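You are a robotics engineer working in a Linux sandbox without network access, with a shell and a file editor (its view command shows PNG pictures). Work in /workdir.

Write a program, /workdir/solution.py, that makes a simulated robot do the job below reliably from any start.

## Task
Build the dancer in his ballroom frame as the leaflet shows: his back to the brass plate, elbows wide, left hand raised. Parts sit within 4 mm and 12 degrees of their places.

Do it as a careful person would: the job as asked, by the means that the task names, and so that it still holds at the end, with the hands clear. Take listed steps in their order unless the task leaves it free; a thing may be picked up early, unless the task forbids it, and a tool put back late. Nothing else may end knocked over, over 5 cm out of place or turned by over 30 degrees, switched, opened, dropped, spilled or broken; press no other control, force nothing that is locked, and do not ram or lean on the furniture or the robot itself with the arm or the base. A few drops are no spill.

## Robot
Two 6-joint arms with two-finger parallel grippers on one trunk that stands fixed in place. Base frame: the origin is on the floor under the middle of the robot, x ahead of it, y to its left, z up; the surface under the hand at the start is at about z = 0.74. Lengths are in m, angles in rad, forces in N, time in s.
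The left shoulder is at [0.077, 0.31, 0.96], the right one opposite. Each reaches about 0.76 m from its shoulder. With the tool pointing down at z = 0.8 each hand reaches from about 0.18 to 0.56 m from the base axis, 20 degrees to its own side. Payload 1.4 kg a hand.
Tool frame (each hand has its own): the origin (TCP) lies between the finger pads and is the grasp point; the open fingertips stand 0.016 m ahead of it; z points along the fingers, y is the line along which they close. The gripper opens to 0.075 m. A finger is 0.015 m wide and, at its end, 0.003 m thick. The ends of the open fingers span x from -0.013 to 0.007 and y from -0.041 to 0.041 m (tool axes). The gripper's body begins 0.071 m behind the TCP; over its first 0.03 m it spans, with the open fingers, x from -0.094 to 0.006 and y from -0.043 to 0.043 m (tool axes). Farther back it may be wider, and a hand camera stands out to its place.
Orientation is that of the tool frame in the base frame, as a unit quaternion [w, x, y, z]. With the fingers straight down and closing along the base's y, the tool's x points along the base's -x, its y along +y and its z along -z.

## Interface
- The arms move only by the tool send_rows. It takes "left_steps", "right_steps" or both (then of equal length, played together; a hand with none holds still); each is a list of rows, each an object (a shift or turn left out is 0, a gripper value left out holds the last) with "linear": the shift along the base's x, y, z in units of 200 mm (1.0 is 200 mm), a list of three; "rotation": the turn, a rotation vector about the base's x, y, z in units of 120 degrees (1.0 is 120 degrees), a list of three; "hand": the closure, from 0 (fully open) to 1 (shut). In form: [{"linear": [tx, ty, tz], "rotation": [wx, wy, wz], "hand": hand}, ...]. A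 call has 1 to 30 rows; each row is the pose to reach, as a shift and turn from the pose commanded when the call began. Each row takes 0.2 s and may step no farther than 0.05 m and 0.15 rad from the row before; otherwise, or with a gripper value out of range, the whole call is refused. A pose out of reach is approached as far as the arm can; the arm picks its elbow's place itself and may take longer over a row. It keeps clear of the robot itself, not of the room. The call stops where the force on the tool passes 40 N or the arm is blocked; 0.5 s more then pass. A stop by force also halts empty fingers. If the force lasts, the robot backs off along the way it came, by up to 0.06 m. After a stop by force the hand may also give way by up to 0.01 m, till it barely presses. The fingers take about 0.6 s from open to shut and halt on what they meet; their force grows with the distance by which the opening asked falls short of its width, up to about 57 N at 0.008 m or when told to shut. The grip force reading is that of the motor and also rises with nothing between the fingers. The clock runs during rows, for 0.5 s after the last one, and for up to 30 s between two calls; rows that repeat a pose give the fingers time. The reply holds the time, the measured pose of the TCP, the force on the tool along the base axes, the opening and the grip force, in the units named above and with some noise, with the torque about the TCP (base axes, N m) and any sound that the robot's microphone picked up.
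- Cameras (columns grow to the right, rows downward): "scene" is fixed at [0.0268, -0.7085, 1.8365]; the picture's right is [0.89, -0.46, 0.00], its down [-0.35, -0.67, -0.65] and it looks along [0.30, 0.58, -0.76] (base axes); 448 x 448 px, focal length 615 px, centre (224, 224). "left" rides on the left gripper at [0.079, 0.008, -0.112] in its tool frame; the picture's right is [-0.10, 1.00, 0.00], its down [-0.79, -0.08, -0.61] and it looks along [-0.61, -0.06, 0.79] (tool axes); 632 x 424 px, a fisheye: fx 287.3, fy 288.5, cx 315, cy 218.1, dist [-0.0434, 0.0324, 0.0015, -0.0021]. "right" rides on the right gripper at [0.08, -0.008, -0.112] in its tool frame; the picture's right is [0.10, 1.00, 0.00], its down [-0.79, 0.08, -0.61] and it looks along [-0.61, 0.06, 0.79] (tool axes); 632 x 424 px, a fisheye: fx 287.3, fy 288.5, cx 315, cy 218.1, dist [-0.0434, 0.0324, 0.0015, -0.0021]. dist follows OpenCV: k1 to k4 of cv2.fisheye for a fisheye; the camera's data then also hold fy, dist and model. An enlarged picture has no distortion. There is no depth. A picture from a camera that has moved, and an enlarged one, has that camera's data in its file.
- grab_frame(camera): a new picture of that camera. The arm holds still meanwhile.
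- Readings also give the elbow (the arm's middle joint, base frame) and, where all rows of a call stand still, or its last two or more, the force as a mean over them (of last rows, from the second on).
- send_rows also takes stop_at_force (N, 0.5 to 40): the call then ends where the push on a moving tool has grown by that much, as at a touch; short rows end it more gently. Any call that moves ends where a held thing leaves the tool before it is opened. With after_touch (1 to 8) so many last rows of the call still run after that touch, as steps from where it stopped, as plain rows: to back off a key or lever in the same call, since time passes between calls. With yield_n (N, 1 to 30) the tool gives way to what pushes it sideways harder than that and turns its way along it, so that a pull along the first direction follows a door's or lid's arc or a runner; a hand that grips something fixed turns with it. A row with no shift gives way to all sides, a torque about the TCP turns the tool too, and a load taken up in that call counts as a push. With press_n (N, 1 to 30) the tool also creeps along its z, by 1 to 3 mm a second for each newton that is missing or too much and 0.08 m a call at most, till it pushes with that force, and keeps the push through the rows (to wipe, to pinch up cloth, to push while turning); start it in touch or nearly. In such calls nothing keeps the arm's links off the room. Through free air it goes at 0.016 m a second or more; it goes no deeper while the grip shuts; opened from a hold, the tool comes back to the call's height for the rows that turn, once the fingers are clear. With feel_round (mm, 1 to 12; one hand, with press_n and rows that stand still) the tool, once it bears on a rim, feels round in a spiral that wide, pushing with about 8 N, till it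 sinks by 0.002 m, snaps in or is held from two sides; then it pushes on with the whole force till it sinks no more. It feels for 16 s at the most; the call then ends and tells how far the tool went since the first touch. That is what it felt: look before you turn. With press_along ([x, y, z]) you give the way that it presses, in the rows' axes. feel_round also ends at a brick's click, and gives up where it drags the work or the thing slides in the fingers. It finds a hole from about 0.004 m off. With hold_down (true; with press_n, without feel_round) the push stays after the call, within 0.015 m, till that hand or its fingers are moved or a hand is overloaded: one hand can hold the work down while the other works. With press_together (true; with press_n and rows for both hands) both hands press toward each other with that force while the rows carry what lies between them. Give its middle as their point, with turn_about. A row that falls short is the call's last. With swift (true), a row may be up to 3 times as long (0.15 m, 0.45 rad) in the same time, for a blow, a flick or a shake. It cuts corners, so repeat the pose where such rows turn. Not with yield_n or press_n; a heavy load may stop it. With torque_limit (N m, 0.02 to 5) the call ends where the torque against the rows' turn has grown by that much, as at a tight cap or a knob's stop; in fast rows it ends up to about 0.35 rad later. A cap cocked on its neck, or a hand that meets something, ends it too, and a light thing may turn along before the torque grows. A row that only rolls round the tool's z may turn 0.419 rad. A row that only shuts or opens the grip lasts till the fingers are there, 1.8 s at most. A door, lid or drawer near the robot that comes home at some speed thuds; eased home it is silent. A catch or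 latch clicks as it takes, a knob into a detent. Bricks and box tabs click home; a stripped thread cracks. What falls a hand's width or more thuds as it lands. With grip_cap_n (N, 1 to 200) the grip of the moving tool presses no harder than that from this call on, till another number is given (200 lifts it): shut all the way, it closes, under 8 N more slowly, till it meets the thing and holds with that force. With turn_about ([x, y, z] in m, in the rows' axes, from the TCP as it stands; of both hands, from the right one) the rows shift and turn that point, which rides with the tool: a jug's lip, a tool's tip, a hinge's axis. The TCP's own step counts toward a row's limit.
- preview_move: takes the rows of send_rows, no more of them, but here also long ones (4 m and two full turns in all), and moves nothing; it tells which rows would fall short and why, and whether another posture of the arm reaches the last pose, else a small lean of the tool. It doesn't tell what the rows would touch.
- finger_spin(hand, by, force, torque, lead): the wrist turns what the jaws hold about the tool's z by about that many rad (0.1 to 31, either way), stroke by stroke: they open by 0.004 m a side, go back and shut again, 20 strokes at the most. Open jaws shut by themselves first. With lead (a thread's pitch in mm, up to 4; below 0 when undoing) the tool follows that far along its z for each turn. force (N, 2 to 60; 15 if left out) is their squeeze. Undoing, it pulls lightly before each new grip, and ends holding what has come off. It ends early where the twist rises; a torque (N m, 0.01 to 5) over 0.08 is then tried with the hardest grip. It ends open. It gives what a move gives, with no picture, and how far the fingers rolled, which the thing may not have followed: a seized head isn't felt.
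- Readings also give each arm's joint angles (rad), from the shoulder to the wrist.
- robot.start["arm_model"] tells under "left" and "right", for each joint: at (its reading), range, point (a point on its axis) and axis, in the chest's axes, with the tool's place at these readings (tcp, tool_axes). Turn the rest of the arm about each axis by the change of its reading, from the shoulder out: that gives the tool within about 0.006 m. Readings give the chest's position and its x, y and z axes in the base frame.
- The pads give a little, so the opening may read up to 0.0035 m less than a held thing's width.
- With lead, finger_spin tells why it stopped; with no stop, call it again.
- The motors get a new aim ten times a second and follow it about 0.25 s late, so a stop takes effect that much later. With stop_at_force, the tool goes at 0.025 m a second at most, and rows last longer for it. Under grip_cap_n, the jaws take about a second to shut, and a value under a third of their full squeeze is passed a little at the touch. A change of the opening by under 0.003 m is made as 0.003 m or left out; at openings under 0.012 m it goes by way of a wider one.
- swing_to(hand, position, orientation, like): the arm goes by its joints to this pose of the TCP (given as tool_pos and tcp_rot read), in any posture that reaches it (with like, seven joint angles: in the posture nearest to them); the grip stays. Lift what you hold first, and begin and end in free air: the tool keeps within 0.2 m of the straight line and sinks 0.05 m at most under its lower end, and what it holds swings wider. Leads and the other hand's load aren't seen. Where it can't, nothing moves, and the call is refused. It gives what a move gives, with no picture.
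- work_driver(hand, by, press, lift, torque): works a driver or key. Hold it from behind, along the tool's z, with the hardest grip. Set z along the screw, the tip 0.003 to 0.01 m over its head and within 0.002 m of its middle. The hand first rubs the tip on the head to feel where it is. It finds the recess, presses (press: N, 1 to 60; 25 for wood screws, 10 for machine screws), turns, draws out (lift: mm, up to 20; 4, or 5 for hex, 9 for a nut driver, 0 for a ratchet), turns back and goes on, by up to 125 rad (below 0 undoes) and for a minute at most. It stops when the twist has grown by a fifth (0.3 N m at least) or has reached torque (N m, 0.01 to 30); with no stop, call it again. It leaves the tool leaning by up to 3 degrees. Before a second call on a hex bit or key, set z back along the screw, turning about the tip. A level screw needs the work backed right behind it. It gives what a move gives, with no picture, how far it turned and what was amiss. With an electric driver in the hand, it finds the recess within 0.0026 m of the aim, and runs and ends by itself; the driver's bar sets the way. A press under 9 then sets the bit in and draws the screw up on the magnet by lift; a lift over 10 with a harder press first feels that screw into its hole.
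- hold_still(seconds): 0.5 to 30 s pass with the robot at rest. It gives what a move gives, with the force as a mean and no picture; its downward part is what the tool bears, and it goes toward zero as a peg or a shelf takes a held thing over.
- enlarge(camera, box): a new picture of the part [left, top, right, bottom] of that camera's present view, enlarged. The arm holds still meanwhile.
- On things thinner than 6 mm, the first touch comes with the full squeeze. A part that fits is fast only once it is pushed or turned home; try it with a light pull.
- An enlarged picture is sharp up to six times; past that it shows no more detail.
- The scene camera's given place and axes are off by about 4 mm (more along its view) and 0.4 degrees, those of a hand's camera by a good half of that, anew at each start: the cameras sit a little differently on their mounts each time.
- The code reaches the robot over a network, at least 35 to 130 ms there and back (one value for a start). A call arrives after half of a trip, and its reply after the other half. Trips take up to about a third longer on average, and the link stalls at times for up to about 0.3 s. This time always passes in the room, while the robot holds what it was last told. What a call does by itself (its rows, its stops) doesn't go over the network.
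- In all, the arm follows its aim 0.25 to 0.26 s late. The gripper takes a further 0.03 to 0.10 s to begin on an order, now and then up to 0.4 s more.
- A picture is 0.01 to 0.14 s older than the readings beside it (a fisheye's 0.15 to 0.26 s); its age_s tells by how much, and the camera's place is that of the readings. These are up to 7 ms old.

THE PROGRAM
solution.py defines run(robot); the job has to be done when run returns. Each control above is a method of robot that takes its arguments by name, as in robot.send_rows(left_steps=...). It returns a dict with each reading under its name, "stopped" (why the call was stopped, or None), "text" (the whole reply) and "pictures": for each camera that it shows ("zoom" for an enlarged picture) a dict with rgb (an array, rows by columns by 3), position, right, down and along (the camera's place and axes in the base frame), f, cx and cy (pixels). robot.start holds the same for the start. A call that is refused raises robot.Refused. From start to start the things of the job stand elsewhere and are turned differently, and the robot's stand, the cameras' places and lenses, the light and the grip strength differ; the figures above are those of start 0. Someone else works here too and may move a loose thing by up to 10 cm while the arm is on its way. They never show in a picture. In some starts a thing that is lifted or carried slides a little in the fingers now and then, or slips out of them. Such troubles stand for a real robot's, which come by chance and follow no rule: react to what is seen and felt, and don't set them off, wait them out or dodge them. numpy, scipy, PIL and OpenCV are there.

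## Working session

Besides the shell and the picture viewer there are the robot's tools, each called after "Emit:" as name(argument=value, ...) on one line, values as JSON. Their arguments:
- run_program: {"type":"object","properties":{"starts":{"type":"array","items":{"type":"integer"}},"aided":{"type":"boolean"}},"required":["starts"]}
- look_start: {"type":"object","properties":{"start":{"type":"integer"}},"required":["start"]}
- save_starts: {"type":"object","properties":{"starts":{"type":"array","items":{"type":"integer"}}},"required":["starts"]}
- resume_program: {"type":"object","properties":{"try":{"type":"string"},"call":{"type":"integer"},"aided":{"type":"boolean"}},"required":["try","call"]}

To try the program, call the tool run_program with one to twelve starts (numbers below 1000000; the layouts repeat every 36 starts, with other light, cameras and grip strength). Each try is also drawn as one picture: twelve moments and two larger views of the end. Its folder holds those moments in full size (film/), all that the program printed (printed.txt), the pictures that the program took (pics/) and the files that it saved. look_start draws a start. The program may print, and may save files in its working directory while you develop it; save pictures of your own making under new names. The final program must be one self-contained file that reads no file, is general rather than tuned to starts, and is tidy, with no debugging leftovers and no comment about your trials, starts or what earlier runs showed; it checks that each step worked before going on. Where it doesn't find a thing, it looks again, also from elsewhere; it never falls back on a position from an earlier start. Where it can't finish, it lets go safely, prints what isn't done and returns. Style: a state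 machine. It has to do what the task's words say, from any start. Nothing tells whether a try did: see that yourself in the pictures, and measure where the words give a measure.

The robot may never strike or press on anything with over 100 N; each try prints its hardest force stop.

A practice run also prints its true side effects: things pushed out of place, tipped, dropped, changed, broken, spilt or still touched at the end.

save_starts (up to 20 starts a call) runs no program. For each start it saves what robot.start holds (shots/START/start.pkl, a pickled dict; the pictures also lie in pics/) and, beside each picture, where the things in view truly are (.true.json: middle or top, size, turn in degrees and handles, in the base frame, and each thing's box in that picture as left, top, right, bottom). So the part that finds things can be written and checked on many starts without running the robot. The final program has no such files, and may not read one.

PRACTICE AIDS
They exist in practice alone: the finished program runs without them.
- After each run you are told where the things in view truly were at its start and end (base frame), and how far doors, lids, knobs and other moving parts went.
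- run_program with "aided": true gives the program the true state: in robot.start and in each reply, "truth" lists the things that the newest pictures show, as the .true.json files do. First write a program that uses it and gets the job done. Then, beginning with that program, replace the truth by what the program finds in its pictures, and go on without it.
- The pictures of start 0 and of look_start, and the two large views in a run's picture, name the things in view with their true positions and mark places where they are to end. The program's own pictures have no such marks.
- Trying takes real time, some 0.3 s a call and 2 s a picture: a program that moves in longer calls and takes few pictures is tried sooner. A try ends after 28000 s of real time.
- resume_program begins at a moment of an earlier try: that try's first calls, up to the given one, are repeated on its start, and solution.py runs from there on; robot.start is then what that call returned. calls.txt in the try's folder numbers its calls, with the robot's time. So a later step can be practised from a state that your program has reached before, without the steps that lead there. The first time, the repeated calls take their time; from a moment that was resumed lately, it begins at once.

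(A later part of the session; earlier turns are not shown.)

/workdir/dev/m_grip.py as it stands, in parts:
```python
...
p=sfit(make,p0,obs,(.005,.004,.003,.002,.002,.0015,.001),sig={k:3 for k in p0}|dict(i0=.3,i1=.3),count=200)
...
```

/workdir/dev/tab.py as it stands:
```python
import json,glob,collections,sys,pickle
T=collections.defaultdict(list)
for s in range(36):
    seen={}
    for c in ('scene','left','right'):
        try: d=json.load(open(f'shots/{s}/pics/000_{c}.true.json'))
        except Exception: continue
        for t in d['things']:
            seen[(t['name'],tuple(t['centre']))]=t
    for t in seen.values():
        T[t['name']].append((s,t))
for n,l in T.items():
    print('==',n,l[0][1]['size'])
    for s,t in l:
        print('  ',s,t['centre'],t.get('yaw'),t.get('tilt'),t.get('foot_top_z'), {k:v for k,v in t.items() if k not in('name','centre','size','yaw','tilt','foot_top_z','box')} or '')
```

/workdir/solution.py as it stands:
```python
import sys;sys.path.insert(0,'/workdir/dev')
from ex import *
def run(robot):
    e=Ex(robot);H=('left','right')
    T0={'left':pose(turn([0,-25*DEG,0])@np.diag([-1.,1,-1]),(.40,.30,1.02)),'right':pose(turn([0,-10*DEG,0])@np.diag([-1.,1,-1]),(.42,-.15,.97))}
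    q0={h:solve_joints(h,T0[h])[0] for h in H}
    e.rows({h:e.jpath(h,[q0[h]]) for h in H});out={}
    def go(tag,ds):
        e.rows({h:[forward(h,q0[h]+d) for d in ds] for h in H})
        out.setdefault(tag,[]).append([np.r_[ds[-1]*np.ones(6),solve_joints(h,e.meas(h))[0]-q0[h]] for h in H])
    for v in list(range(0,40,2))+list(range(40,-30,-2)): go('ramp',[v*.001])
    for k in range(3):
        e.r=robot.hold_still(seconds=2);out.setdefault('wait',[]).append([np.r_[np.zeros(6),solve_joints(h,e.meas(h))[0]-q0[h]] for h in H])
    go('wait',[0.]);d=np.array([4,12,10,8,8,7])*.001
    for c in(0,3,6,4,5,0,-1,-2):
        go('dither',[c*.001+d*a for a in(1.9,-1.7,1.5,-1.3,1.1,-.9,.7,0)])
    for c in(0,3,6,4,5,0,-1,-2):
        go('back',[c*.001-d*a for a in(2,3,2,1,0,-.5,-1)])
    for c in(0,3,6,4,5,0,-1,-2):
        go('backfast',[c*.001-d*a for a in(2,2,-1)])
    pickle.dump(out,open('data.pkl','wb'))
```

```bash
cd /workdir; cat dev/sheet.py; python3 - <<'E'
import sys;sys.path.insert(0,'dev')
from viz import *
ims=[pickle.load(open(f'shots/{s}/start.pkl','rb'))['pictures']['scene']['rgb'] for s in range(12)]
im=np.vstack([np.hstack(ims[i*4:i*4+4]) for i in range(3)])
cv2.imwrite('pics/scenes.png',im[...,::-1])
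ims=[pickle.load(open(f'shots/{s}/start.pkl','rb'))['pictures'][c]['rgb'] for s in range(6) for c in('left','right')]
im=np.vstack([np.hstack(ims[i*3:i*3+3]) for i in range(4)])
cv2.imwrite('pics/hands.png',im[...,::-1])
for s in range(18):
    d=pickle.load(open(f'shots/{s}/start.pkl','rb'))
    print(s,d['left_tool_pos'],d['right_tool_pos'],d['left_tcp_rot'],d['right_tcp_rot'],d['pictures']['scene']['position'])
E
python3 dev/tab.py | grep -A19 -E "plinth|pelvis|chest"
```

```text
import pickle,sys,cv2,numpy as np
def sheet(ims,out,cols=4,size=470,labels=None):
    rows=(len(ims)+cols-1)//cols;S=np.zeros((rows*size,cols*size,3),np.uint8)
    for i,im in enumerate(ims):
        k=size/max(im.shape[:2]);im=cv2.resize(im,None,fx=k,fy=k,interpolation=cv2.INTER_AREA if k<1 else cv2.INTER_CUBIC)[:size,:size].copy()
        if labels: cv2.putText(im,str(labels[i]),(3,14),0,0.5,(255,255,0),1,cv2.LINE_AA)
        S[i//cols*size:i//cols*size+im.shape[0],i%cols*size:i%cols*size+im.shape[1]]=im
    cv2.imwrite(out,S[...,::-1])
if __name__=='__main__':
    P=pickle.load(open(sys.argv[1],'rb'))['pics'];I=[i for i,p in enumerate(P) if 'full' not in p['tag']]
    sheet([P[i]['rgb'] for i in I],sys.argv[2],6,320,[f"{i} {P[i]['tag']}" for i in I])
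0 [0.2725, 0.4495, 0.9617] [0.289, -0.1669, 1.017] [-0.004, -0.002, 1.0, 0.004] [0.001, 0.0, 1.0, 0.004] [ 0.03 -0.71  1.84]
1 [0.2937, 0.4097, 0.9619] [0.3275, -0.22, 0.999] [-0.004, -0.002, 1.0, 0.005] [0.003, 0.0, 1.0, 0.003] [-0.1   1.04  2.32]
2 [0.2758, 0.4492, 0.994] [0.3067, -0.1294, 0.963] [0.0, -0.002, 1.0, 0.005] [0.0, -0.003, 1.0, 0.005] [-1.12  1.6   1.6 ]
3 [0.2799, 0.4412, 0.9616] [0.3224, -0.2266, 0.9637] [-0.004, -0.002, 1.0, 0.004] [0.002, 0.0, 1.0, 0.003] [ 0.2  -0.42  1.67]
4 [0.2656, 0.4556, 0.9939] [0.3017, -0.1417, 0.9639] [0.002, -0.002, 1.0, 0.004] [0.002, -0.002, 1.0, 0.005] [ 0.34 -0.78  1.83]
5 [0.2709, 0.455, 0.9953] [0.2936, -0.1567, 1.0249] [-0.002, -0.002, 1.0, 0.005] [-0.001, -0.001, 1.0, 0.004] [-0.72  0.79  2.05]
6 [0.2945, 0.4096, 0.9846] [0.2912, -0.2656, 1.005] [-0.004, -0.002, 1.0, 0.005] [0.003, -0.001, 1.0, 0.004] [-0.25  0.68  1.98]
7 [0.2915, 0.417, 0.9597] [0.3188, -0.2321, 0.9628] [-0.003, -0.003, 1.0, 0.005] [0.004, 0.0, 1.0, 0.005] [-0.14  0.73  1.95]
8 [0.2607, 0.4622, 0.9965] [0.3109, -0.1202, 0.9649] [0.001, -0.002, 1.0, 0.006] [0.002, 0.0, 1.0, 0.008] [-0.08 -0.87  2.2 ]
9 [0.2949, 0.413, 0.961] [0.3227, -0.2257, 0.9926] [-0.001, -0.003, 1.0, 0.006] [0.001, -0.001, 1.0, 0.004] [-0.09 -0.86  2.3 ]
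10 [0.3012, 0.3957, 0.9632] [0.2879, -0.2687, 1.0186] [-0.003, -0.003, 1.0, 0.006] [0.001, 0.0, 1.0, 0.004] [-0.67 -0.92  1.86]
11 [0.2692, 0.4557, 0.962] [0.2974, -0.1509, 1.0182] [-0.001, -0.003, 1.0, 0.004] [0.003, -0.002, 1.0, 0.006] [0.05 0.58 1.66]
12 [0.2621, 0.4655, 0.9623] [0.3024, -0.1401, 0.9844] [-0.001, -0.002, 1.0, 0.006] [0.0, -0.002, 1.0, 0.004] [ 0.1  -0.58  1.39]
13 [0.2823, 0.437, 0.9634] [0.2758, -0.1874, 1.0166] [-0.003, -0.003, 1.0, 0.004] [0.001, -0.001, 1.0, 0.005] [0.32 0.85 1.55]
14 [0.2781, 0.4474, 0.9613] [0.3368, -0.2047, 0.964] [0.001, -0.003, 1.0, 0.004] [0.001, 0.0, 1.0, 0.004] [ 0.04 -0.65  1.86]
15 [0.2751, 0.447, 0.9634] [0.3035, -0.1348, 0.964] [-0.003, -0.001, 1.0, 0.003] [0.0, -0.003, 1.0, 0.004] [ 0.1  -0.63  1.94]
16 [0.2646, 0.4652, 0.9619] [0.3059, -0.1311, 0.9632] [-0.004, -0.002, 1.0, 0.003] [0.001, -0.003, 1.0, 0.006] [-0.17  1.03  2.33]
17 [0.2731, 0.4502, 0.9633] [0.2867, -0.1686, 1.0089] [-0.004, -0.001, 1.0, 0.005] [-0.001, -0.002, 1.0, 0.003] [0.06 0.41 1.81]
== figure plinth [0.16, 0.125, 0.164]
   0 [0.384, 0.175, 0.822] -106.0 0 [0.74, 0.904] 
   1 [0.325, 0.101, 0.822] -121.0 0 [0.74, 0.904] 
   2 [0.409, 0.163, 0.822] -91.0 0 [0.74, 0.904] 
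   3 [0.338, 0.177, 0.822] -12.0 0 [0.74, 0.904] 
   4 [0.487, 0.175, 0.822] -151.0 0 [0.74, 0.904] 
   5 [0.37, 0.184, 0.822] 84.0 0 [0.74, 0.904] 
   6 [0.276, 0.115, 0.822] -20.0 0 [0.74, 0.904] 
   7 [0.464, 0.082, 0.822] -81.0 0 [0.74, 0.904] 
   8 [0.37, 0.218, 0.822] -5.0 0 [0.74, 0.904] 
   9 [0.401, 0.078, 0.822] 153.0 0 [0.74, 0.904] 
   10 [0.338, 0.073, 0.822] 48.0 0 [0.74, 0.904] 
   11 [0.477, 0.169, 0.822] -156.0 0 [0.74, 0.904] 
   12 [0.415, 0.2, 0.822] 119.0 0 [0.74, 0.904] 
   13 [0.413, 0.138, 0.822] 2.0 0 [0.74, 0.904] 
   14 [0.471, 0.132, 0.822] 2.0 0 [0.74, 0.904] 
   15 [0.392, 0.163, 0.822] 32.0 0 [0.74, 0.904] 
   16 [0.452, 0.183, 0.822] -90.0 0 [0.74, 0.904] 
   17 [0.351, 0.141, 0.822] 50.0 0 [0.74, 0.904] 
== toy shoe [0.021, 0.051, 0.014]
--
== pelvis block [0.062, 0.037, 0.074]
   0 [0.54, 0.38, 0.785] -90.0 0 [0.748, 0.822] 
   1 [0.422, 0.29, 0.785] 79.0 0 [0.748, 0.822] 
   2 [0.53, 0.365, 0.785] 162.0 0 [0.748, 0.822] 
   3 [0.492, 0.381, 0.782] -143.0 15 [0.737, 0.827] 
   4 [0.576, 0.362, 0.785] 105.0 0 [0.748, 0.822] 
   5 [0.54, 0.38, 0.785] -90.0 0 [0.748, 0.822] 
   6 [0.467, 0.408, 0.785] 114.0 0 [0.748, 0.822] 
   7 [0.538, 0.271, 0.785] 53.0 0 [0.748, 0.822] 
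   8 [0.544, 0.352, 0.785] -105.0 0 [0.748, 0.822] 
   9 [0.552, 0.262, 0.785] -103.0 0 [0.748, 0.822] 
   10 [0.54, 0.299, 0.782] 36.0 16 [0.737, 0.828] 
   11 [0.638, 0.416, 0.782] -54.0 21 [0.736, 0.829] 
   12 [0.563, 0.364, 0.785] 7.0 0 [0.748, 0.822] 
   13 [0.586, 0.344, 0.785] 15.0 0 [0.748, 0.822] 
   14 [0.606, 0.301, 0.785] -128.0 0 [0.748, 0.822] 
   15 [0.479, 0.394, 0.785] 60.0 0 [0.748, 0.822] 
   16 [0.623, 0.367, 0.785] -54.0 0 [0.748, 0.822] 
   17 [0.425, 0.314, 0.78] -5.0 19 [0.738, 0.822] 
== chest block [0.081, 0.041, 0.094]
   0 [0.54, -0.025, 0.795] -90.0 0 [0.748, 0.842] 
   1 [0.528, -0.086, 0.764] -107.0 81 [0.736, 0.791] 
   2 [0.558, -0.025, 0.795] 99.0 0 [0.748, 0.842] 
   3 [0.44, -0.01, 0.795] -88.0 0 [0.748, 0.842] 
   4 [0.59, -0.025, 0.795] -90.0 0 [0.748, 0.842] 
   5 [0.529, -0.013, 0.795] -112.0 0 [0.748, 0.842] 
   6 [0.422, -0.055, 0.795] -67.0 0 [0.748, 0.842] 
   7 [0.54, -0.125, 0.795] -90.0 0 [0.748, 0.842] 
   8 [0.54, -0.025, 0.795] -90.0 0 [0.748, 0.842] 
   9 [0.556, -0.106, 0.795] 21.0 0 [0.748, 0.842] 
   10 [0.497, -0.115, 0.795] 110.0 0 [0.748, 0.842] 
   11 [0.599, -0.035, 0.795] 38.0 0 [0.748, 0.842] 
   12 [0.535, -0.025, 0.795] -90.0 0 [0.748, 0.842] 
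   13 [0.59, -0.075, 0.795] -90.0 0 [0.748, 0.842] 
   14 [0.59, -0.075, 0.795] -90.0 0 [0.748, 0.842] 
   15 [0.598, -0.048, 0.761] -97.0 85 [0.737, 0.786] 
   16 [0.644, -0.017, 0.792] 166.0 14 [0.735, 0.848] 
   17 [0.555, -0.008, 0.757] 95.0 102 [0.727, 0.786] 
== waist ring [0.049, 0.033, 0.011]
```

View /workdir/pics/scenes.png

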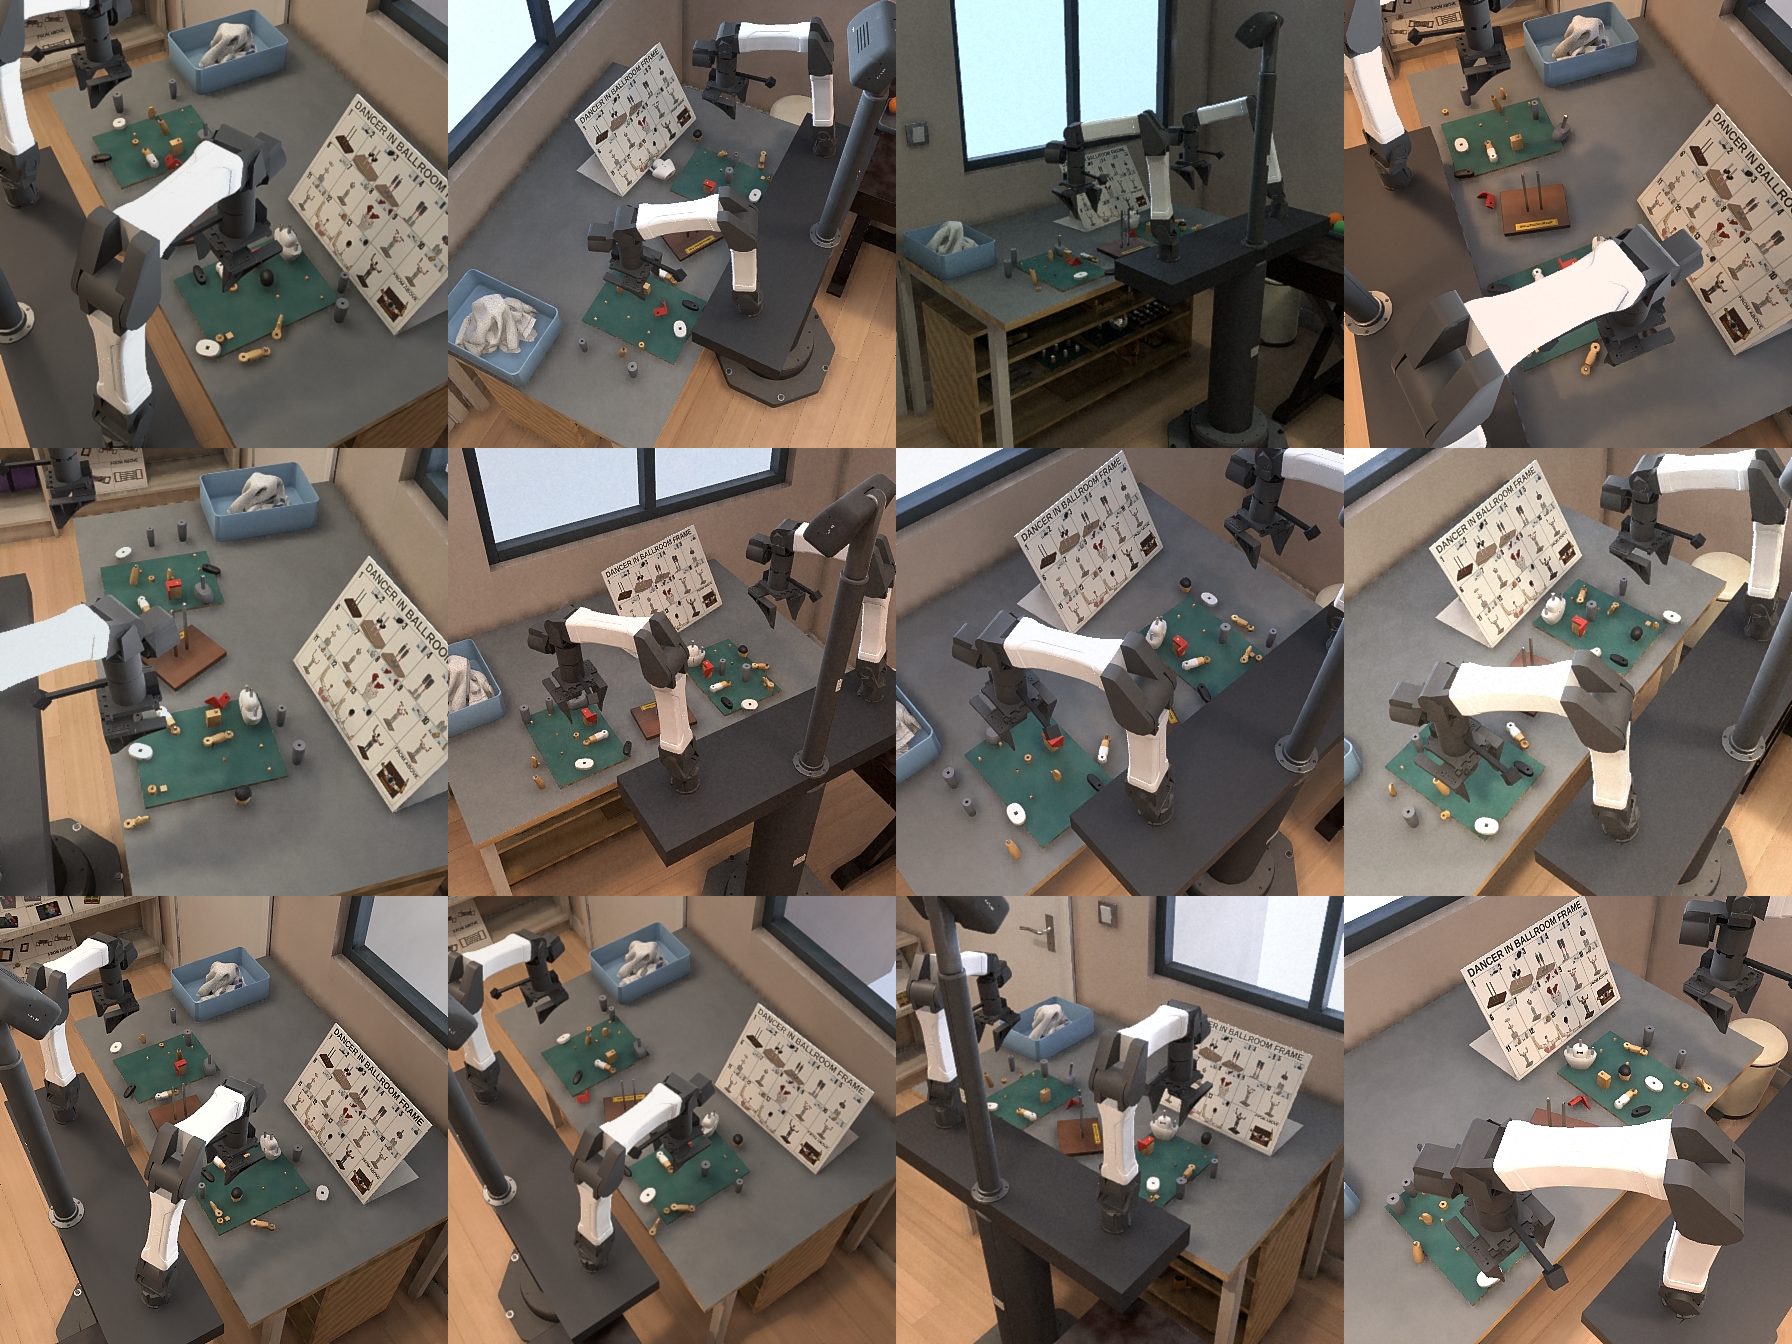

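View /workdir/pics/hands.png

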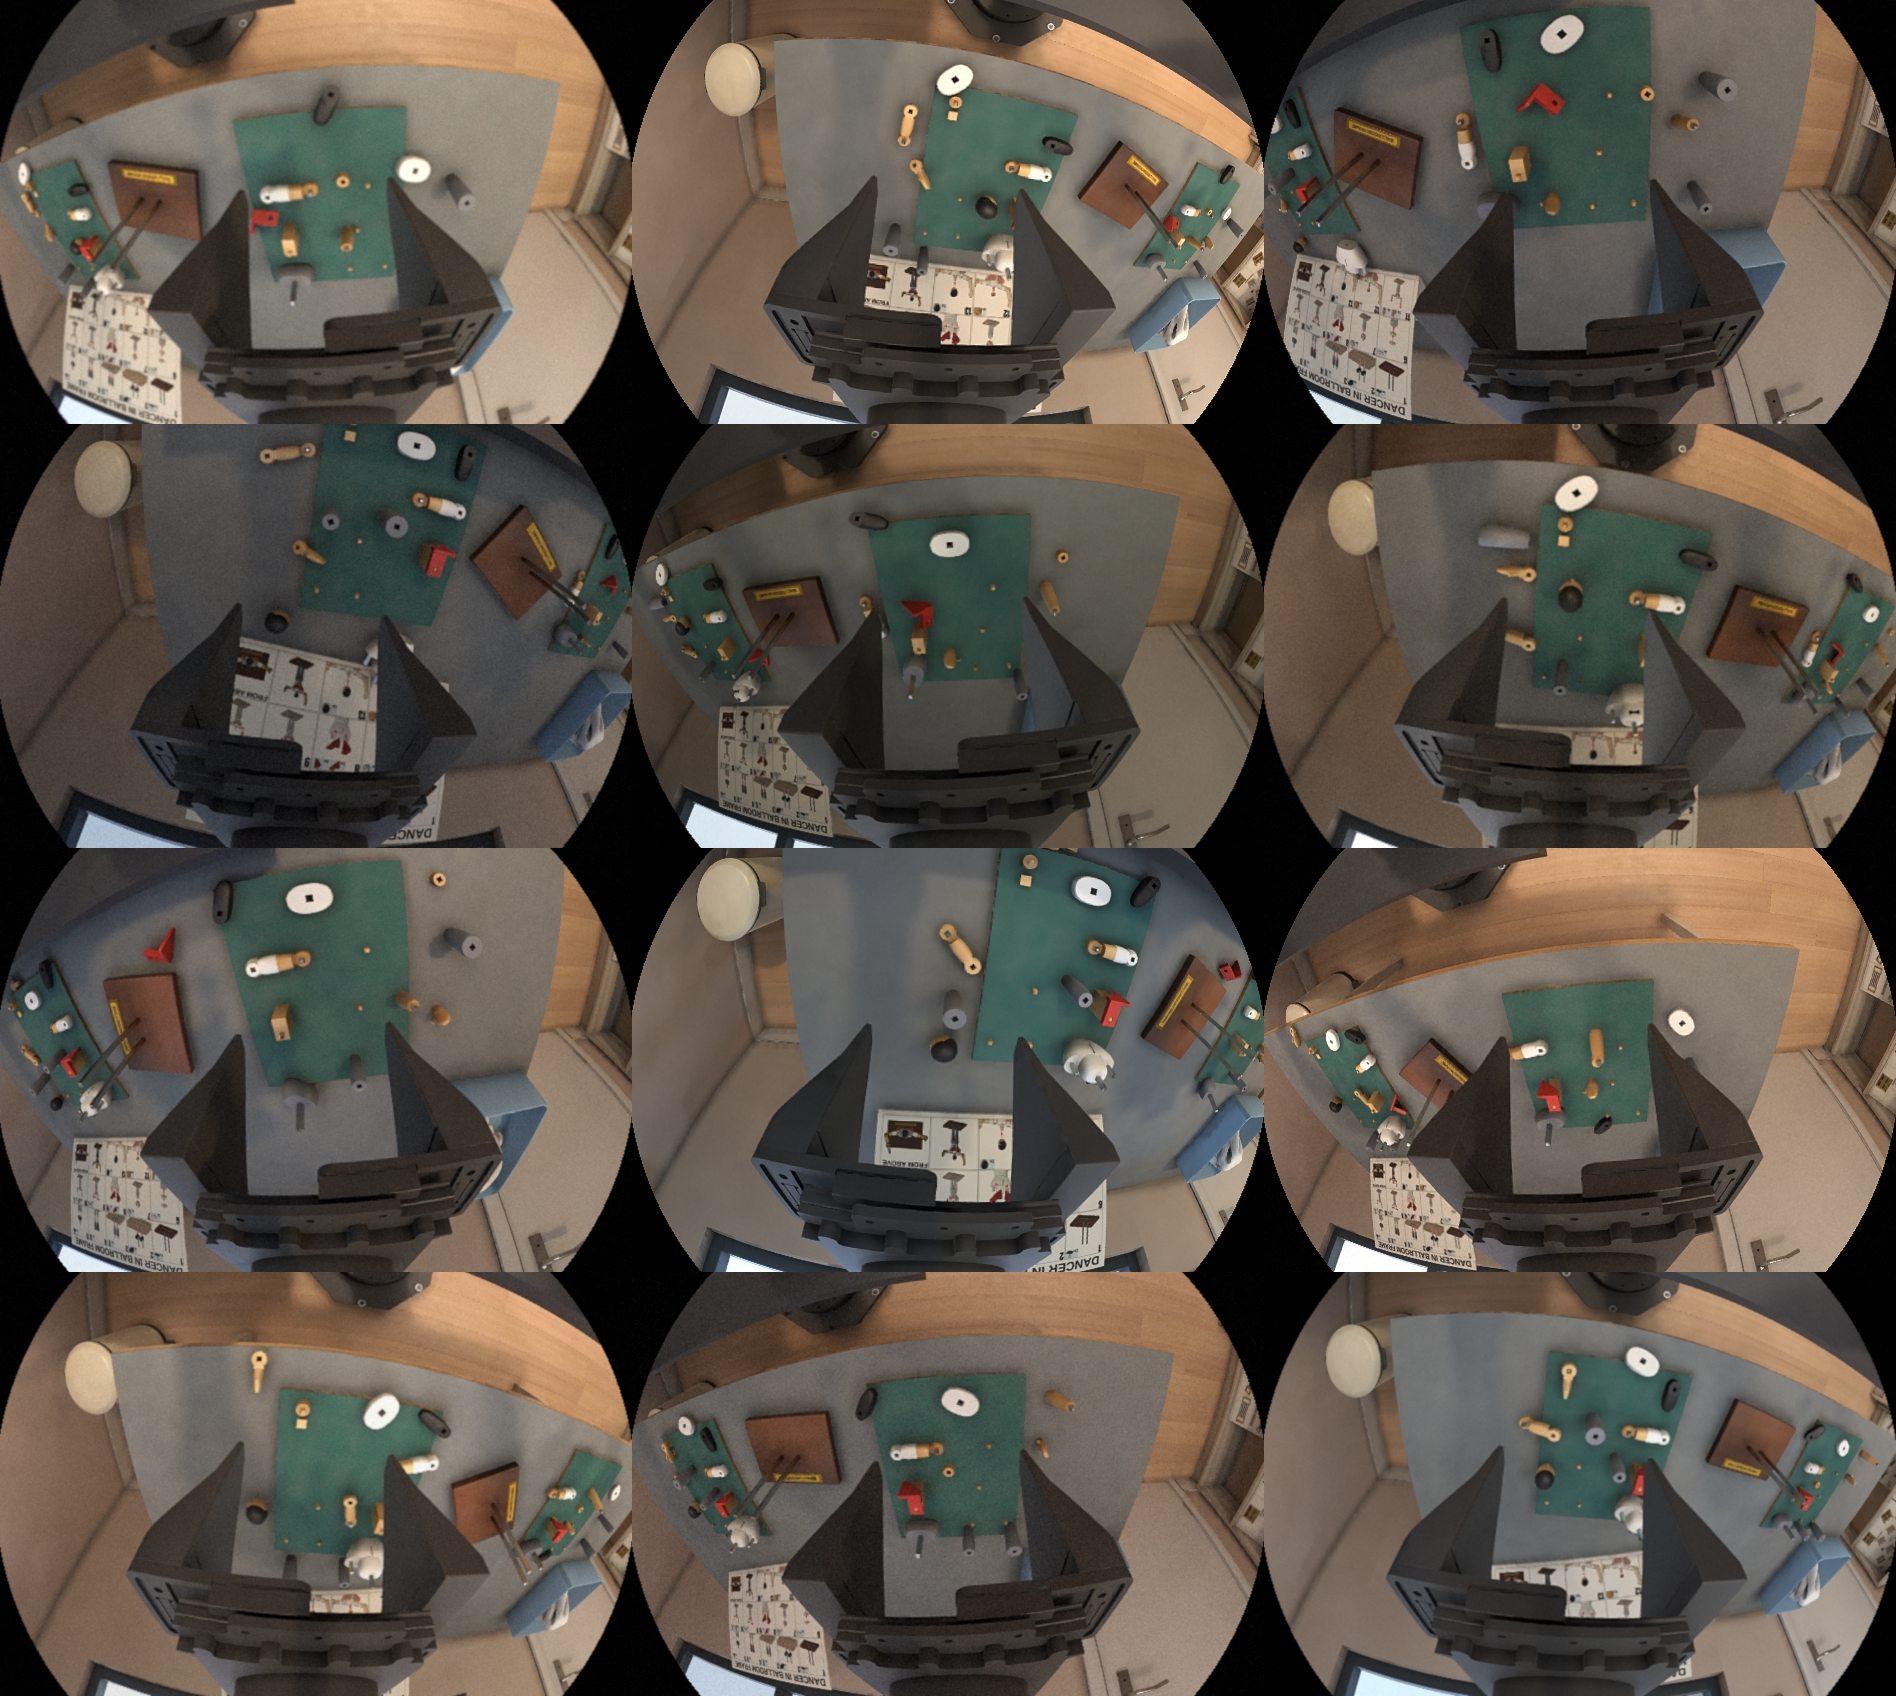

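```bash
cd /workdir/dev; cat m_grip.py; cat sfit.py | head -60; python3 - <<'E'
import pickle
d=pickle.load(open('/workdir/shots/0/start.pkl','rb'));print(d.keys());print(d['text'][:1500])
D=pickle.load(open('/workdir/runs/006_start12/data.pkl','rb'))
print([(p['tag'],p['read']['left_opening'],p['read']['right_opening']) for p in D['pics'][13:23]])
E
grep -n "hand" /workdir/runs/006_start12/solution.py
```

```text
from fp import *
P=pics('006_start12')
def rect(x0,x1,y0,y1,y2,z,s):
    return [[x0,s*y0,z],[x1,s*y0,z],[x1,s*y1,z],[x0,s*y2,z]]
def finger(p,s):
    R=[rect(p['x00'],p['x01'],p['i0'],p['t0'],p['t0'],p['z0'],s),rect(p['x10'],p['x11'],p['i1'],p['t1'],p['t1'],p['z1'],s),
       rect(p['x20'],p['x21'],p['i2'],p['t2'],p['u2'],-38,s),rect(p['x30'],p['x31'],p['i3'],p['t3'],p['u3'],p['z3'],s),rect(p['x40'],p['x41'],p['i4'],p['t4'],p['u4'],p['z4'],s)]
    return Shape(*hollowed(R,BLACK))
def make(p): return {1:finger(p,1),-1:finger(p,-1)}
p0=dict(x00=-5,x01=5,i0=0,t0=2.5,z0=10,x10=-20,x11=6,i1=0,t1=5.5,z1=-12,x20=-43,x21=6,i2=1,t2=15,u2=12,x30=-70,x31=6,i3=2.5,t3=22,u3=16,z3=-53,x40=-92,x41=6,i4=3,t4=22,u4=17,z4=-62)
S=make(p0);obs=[];views=[];mounts=[]
def add(pic,w):
    ch={s:[Node(pose(position=(0,s*w/2,0)))] for s in(1,-1)}
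    for s in(1,-1): obs.append((pic,ch[s],[(S[-s],ch[-s])],s))
    views.append((pic,ch))
mount=Node(inverse(tool(P[13]['read'],'right'))@Picture(P[13]).read,(.002,.004));mounts.append(mount)
for i in(14,16,18,20):
    pic=Picture(P[i]);pic.chain=[mount];add(pic,P[i]['read']['right_opening'])
G=pickle.load(open('/tmp/gv.pkl','rb'))
for i,T in zip((25,28,31,34,40),[G[k] for k in(4,5,6,7,9)]):
    pic=Picture(P[i]);C0=inverse(tool(P[i]['read'],'right'))@pic.read;n=Node(np.eye(4),(.03,.1));n.T=T@inverse(C0);pic.chain=[n,Node(C0)];add(pic,P[i]['read']['right_opening'])
for k in range(14):
    st=pickle.load(open(f'/workdir/shots/{k}/start.pkl','rb'))
    for h in('left','right'):
        pic=Picture(st['pictures'][h]);m=Node(inverse(tool(st,h))@pic.read,(.002,.004));pic.chain=[m];mounts.append(m);add(pic,st[h+'_opening'])
p=sfit(make,p0,obs,(.005,.004,.003,.002,.002,.0015,.001),sig={k:3 for k in p0}|dict(i0=.3,i1=.3),count=200)
S=make(p);M=np.array([m.offset()*1000 for m in mounts]);print('mount',M[0],M.mean(0),M.std(0))
sheet([draw(pic,[(S[s],ch[s]) for s in(1,-1)],count=200,gain=2) for pic,ch in views[:12]],'/tmp/a.png',4,440)
pickle.dump([(v[0].pose) for v in views],open('/tmp/gv2.pkl','wb'))
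"""fit shape parameters (dev only)"""
from viz import *
def sfit(make,p0,obs,reaches,sig=None,fixed=(),count=300,size=None):
    """make(dict)->Shape or dict of shapes; obs: list of (pic, chain, blockers[,key])"""
    p=dict(p0);names=[k for k in p if k not in fixed];sig=sig or {}
    get=lambda s,o:s[o[3]] if isinstance(s,dict) else s
    for reach in reaches:
        s=make(p);ds=[]
        for k in names:
            q=dict(p);q[k]+=0.02;ds.append(make(q))
        f=Fit([(o[0],[(get(s,o),o[1])],o[2]) for o in obs],[reach],count)
        D=[];base=[]
        for t,o in zip(f.traces,obs):
            def pts(sh):
                e=get(sh,o).edges[t.found['index']];return e[:,0]+(e[:,1]-e[:,0])*t.found['share'][:,None]
            base.append(t.found['points'].copy());D.append(np.stack([(pts(d)-pts(s))/0.02 for d in ds],-1))
        dp=np.zeros(len(names));n=6*len(f.nodes)
        for share in (.5,.4,.3,.25,.25):
            H0,g0=f.equations(reach*share);H=np.zeros((n+len(names),)*2);g=np.zeros(len(H));H[:n,:n]=H0;g[:n]=g0
            for t,d in zip(f.traces,D):
                if not t.count: continue
                sp=max(reach*share,.8*t.step);pt,nr,ms,w=t.match(sp);J=f.levers(t,pt,nr)
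                w=w/((.4*MM)**2+sp**2);Jp=np.einsum('nj,njk->nk',nr@chained(t.chain)[:3,:3],d)
                H[:n,n:]+=J.T@(Jp*w[:,None]);H[n:,n:]+=Jp.T@(Jp*w[:,None]);g[n:]+=Jp.T@(w*ms)
            H[n:,:n]=H[:n,n:].T
            W=np.array([sig.get(k,1.5)**-2. for k in names]);H[n:,n:]+=np.diag(W);g[n:]+=W*(np.array([p[k]-p0[k] for k in names])+dp)
            if size is not None:
                ext=lambda sh:np.ptp(sh.points,axis=0)/MM
                Js=np.stack([(ext(d)-ext(s))/.02 for d in ds],1);r=ext(s)+Js@dp-size;w=np.where(np.isnan(r),0,1/.25**2);r=np.nan_to_num(r)
                H[n:,n:]+=Js.T@(Js*w[:,None]);g[n:]+=Js.T@(w*r)
            x=-np.linalg.solve(H,g);dp+=x[n:]
            for node in f.nodes: node.T=node.T@untwist(x[f.slot[id(node)]])
            for t,b,d in zip(f.traces,base,D): t.found['points']=b+d@dp
        for k,v in zip(names,dp): p[k]+=v
    sd=np.sqrt(np.diag(np.linalg.inv(H))[n:])
    print(' '.join(f'{k}={p[k]:.2f}({e:.1f})' for k,e in zip(names,sd)))
    print('support',[round(float(t.support().mean()),2) if t.count else None for t in f.traces])
    return p
RUNS={}
def pics(run):
    if run not in RUNS: RUNS[run]=pickle.load(open(f'/workdir/runs/{run}/data.pkl','rb'))['pics']
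    return RUNS[run]
def tool(d,side):
    w,x,y,z=d[side+'_tcp_rot'];return pose(Rotation.from_quat([x,y,z,w]).as_matrix(),d[side+'_tool_pos'])
def multistart(pic,s,T,spread,tries=25,reaches=(.02,.01,.005,.003,.002),blockers=(),seed=0):
    rng=np.random.default_rng(seed);best=(-1,None)
    for k in range(tries):
        n=Node(T,spread);n.T=T@untwist(rng.normal(size=6)*np.repeat(spread,6//len(spread))*(k>0))
        f=Fit([(pic,[(s,[n])],blockers)],reaches[(k%2):],120);sc=f.support()[0]-0.01*n.offset()@n.weight@n.offset()
        if sc>best[0]: best=(sc,n)
    return best[1]
dict_keys(['stopped', 'text', 'clock', 'left_tool_pos', 'left_tcp_rot', 'left_ft_force', 'left_ft_torque', 'left_opening', 'left_gripper_force', 'left_joint angles', 'left_elbow', 'right_tool_pos', 'right_tcp_rot', 'right_ft_force', 'right_ft_torque', 'right_opening', 'right_gripper_force', 'right_joint angles', 'right_elbow', 'chest position', 'chest axes', 'pictures', 'arm_model'])
clock: 0.0
left_tool_pos: [0.2725, 0.4495, 0.9617]
left_tcp_rot: [-0.004, -0.002, 1.0, 0.004]
left_ft_force: [-0.2, 0.1, -0.2]
left_ft_torque: [0.02, -0.05, 0.02]
left_opening: 0.0751
left_gripper_force: 0.0
left_joint angles: [-0.52, 0.101, 0.0, 1.794, 1.25, 1.583, -0.517]
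left_elbow: [0.0999, 0.3232, 1.223]
right_tool_pos: [0.289, -0.1669, 1.017]
right_tcp_rot: [0.001, 0.0, 1.0, 0.004]
right_ft_force: [0.8, 0.0, 0.4]
right_ft_torque: [0.02, 0.01, 0.03]
right_opening: 0.0751
right_gripper_force: 0.0
right_joint angles: [0.45, 0.126, 0.0, 1.545, 1.468, 1.564, 0.45]
right_elbow: [0.108, -0.2771, 1.222]
chest position: [-0.0, 0.0, 0.9602]
chest axes: [[1.0, 0.0, 0.0], [0.0, 1.0, 0.0], [0.0, 0.0, 1.0]]
[('open0.0|full', 0.0749, 0.0749), ('open0.0', 0.0749, 0.0749), ('open0.3|full', 0.0529, 0.0529), ('open0.3', 0.0529, 0.0529), ('open0.6|full', 0.0299, 0.0299), ('open0.6', 0.0299, 0.0299), ('open0.75|full', 0.0191, 0.0191), ('open0.75', 0.0191, 0.0191), ('open1.0|full', 0.0, 0.0), ('open1.0', 0.0, 0.0)]
16:        e.rows({'right':[e.cmd['right']]*2,'left':[e.cmd['left']]*2},hand=o)
18:    e.rows({'right':[e.cmd['right']]*2,'left':[e.cmd['left']]*2},hand=0.3)
```

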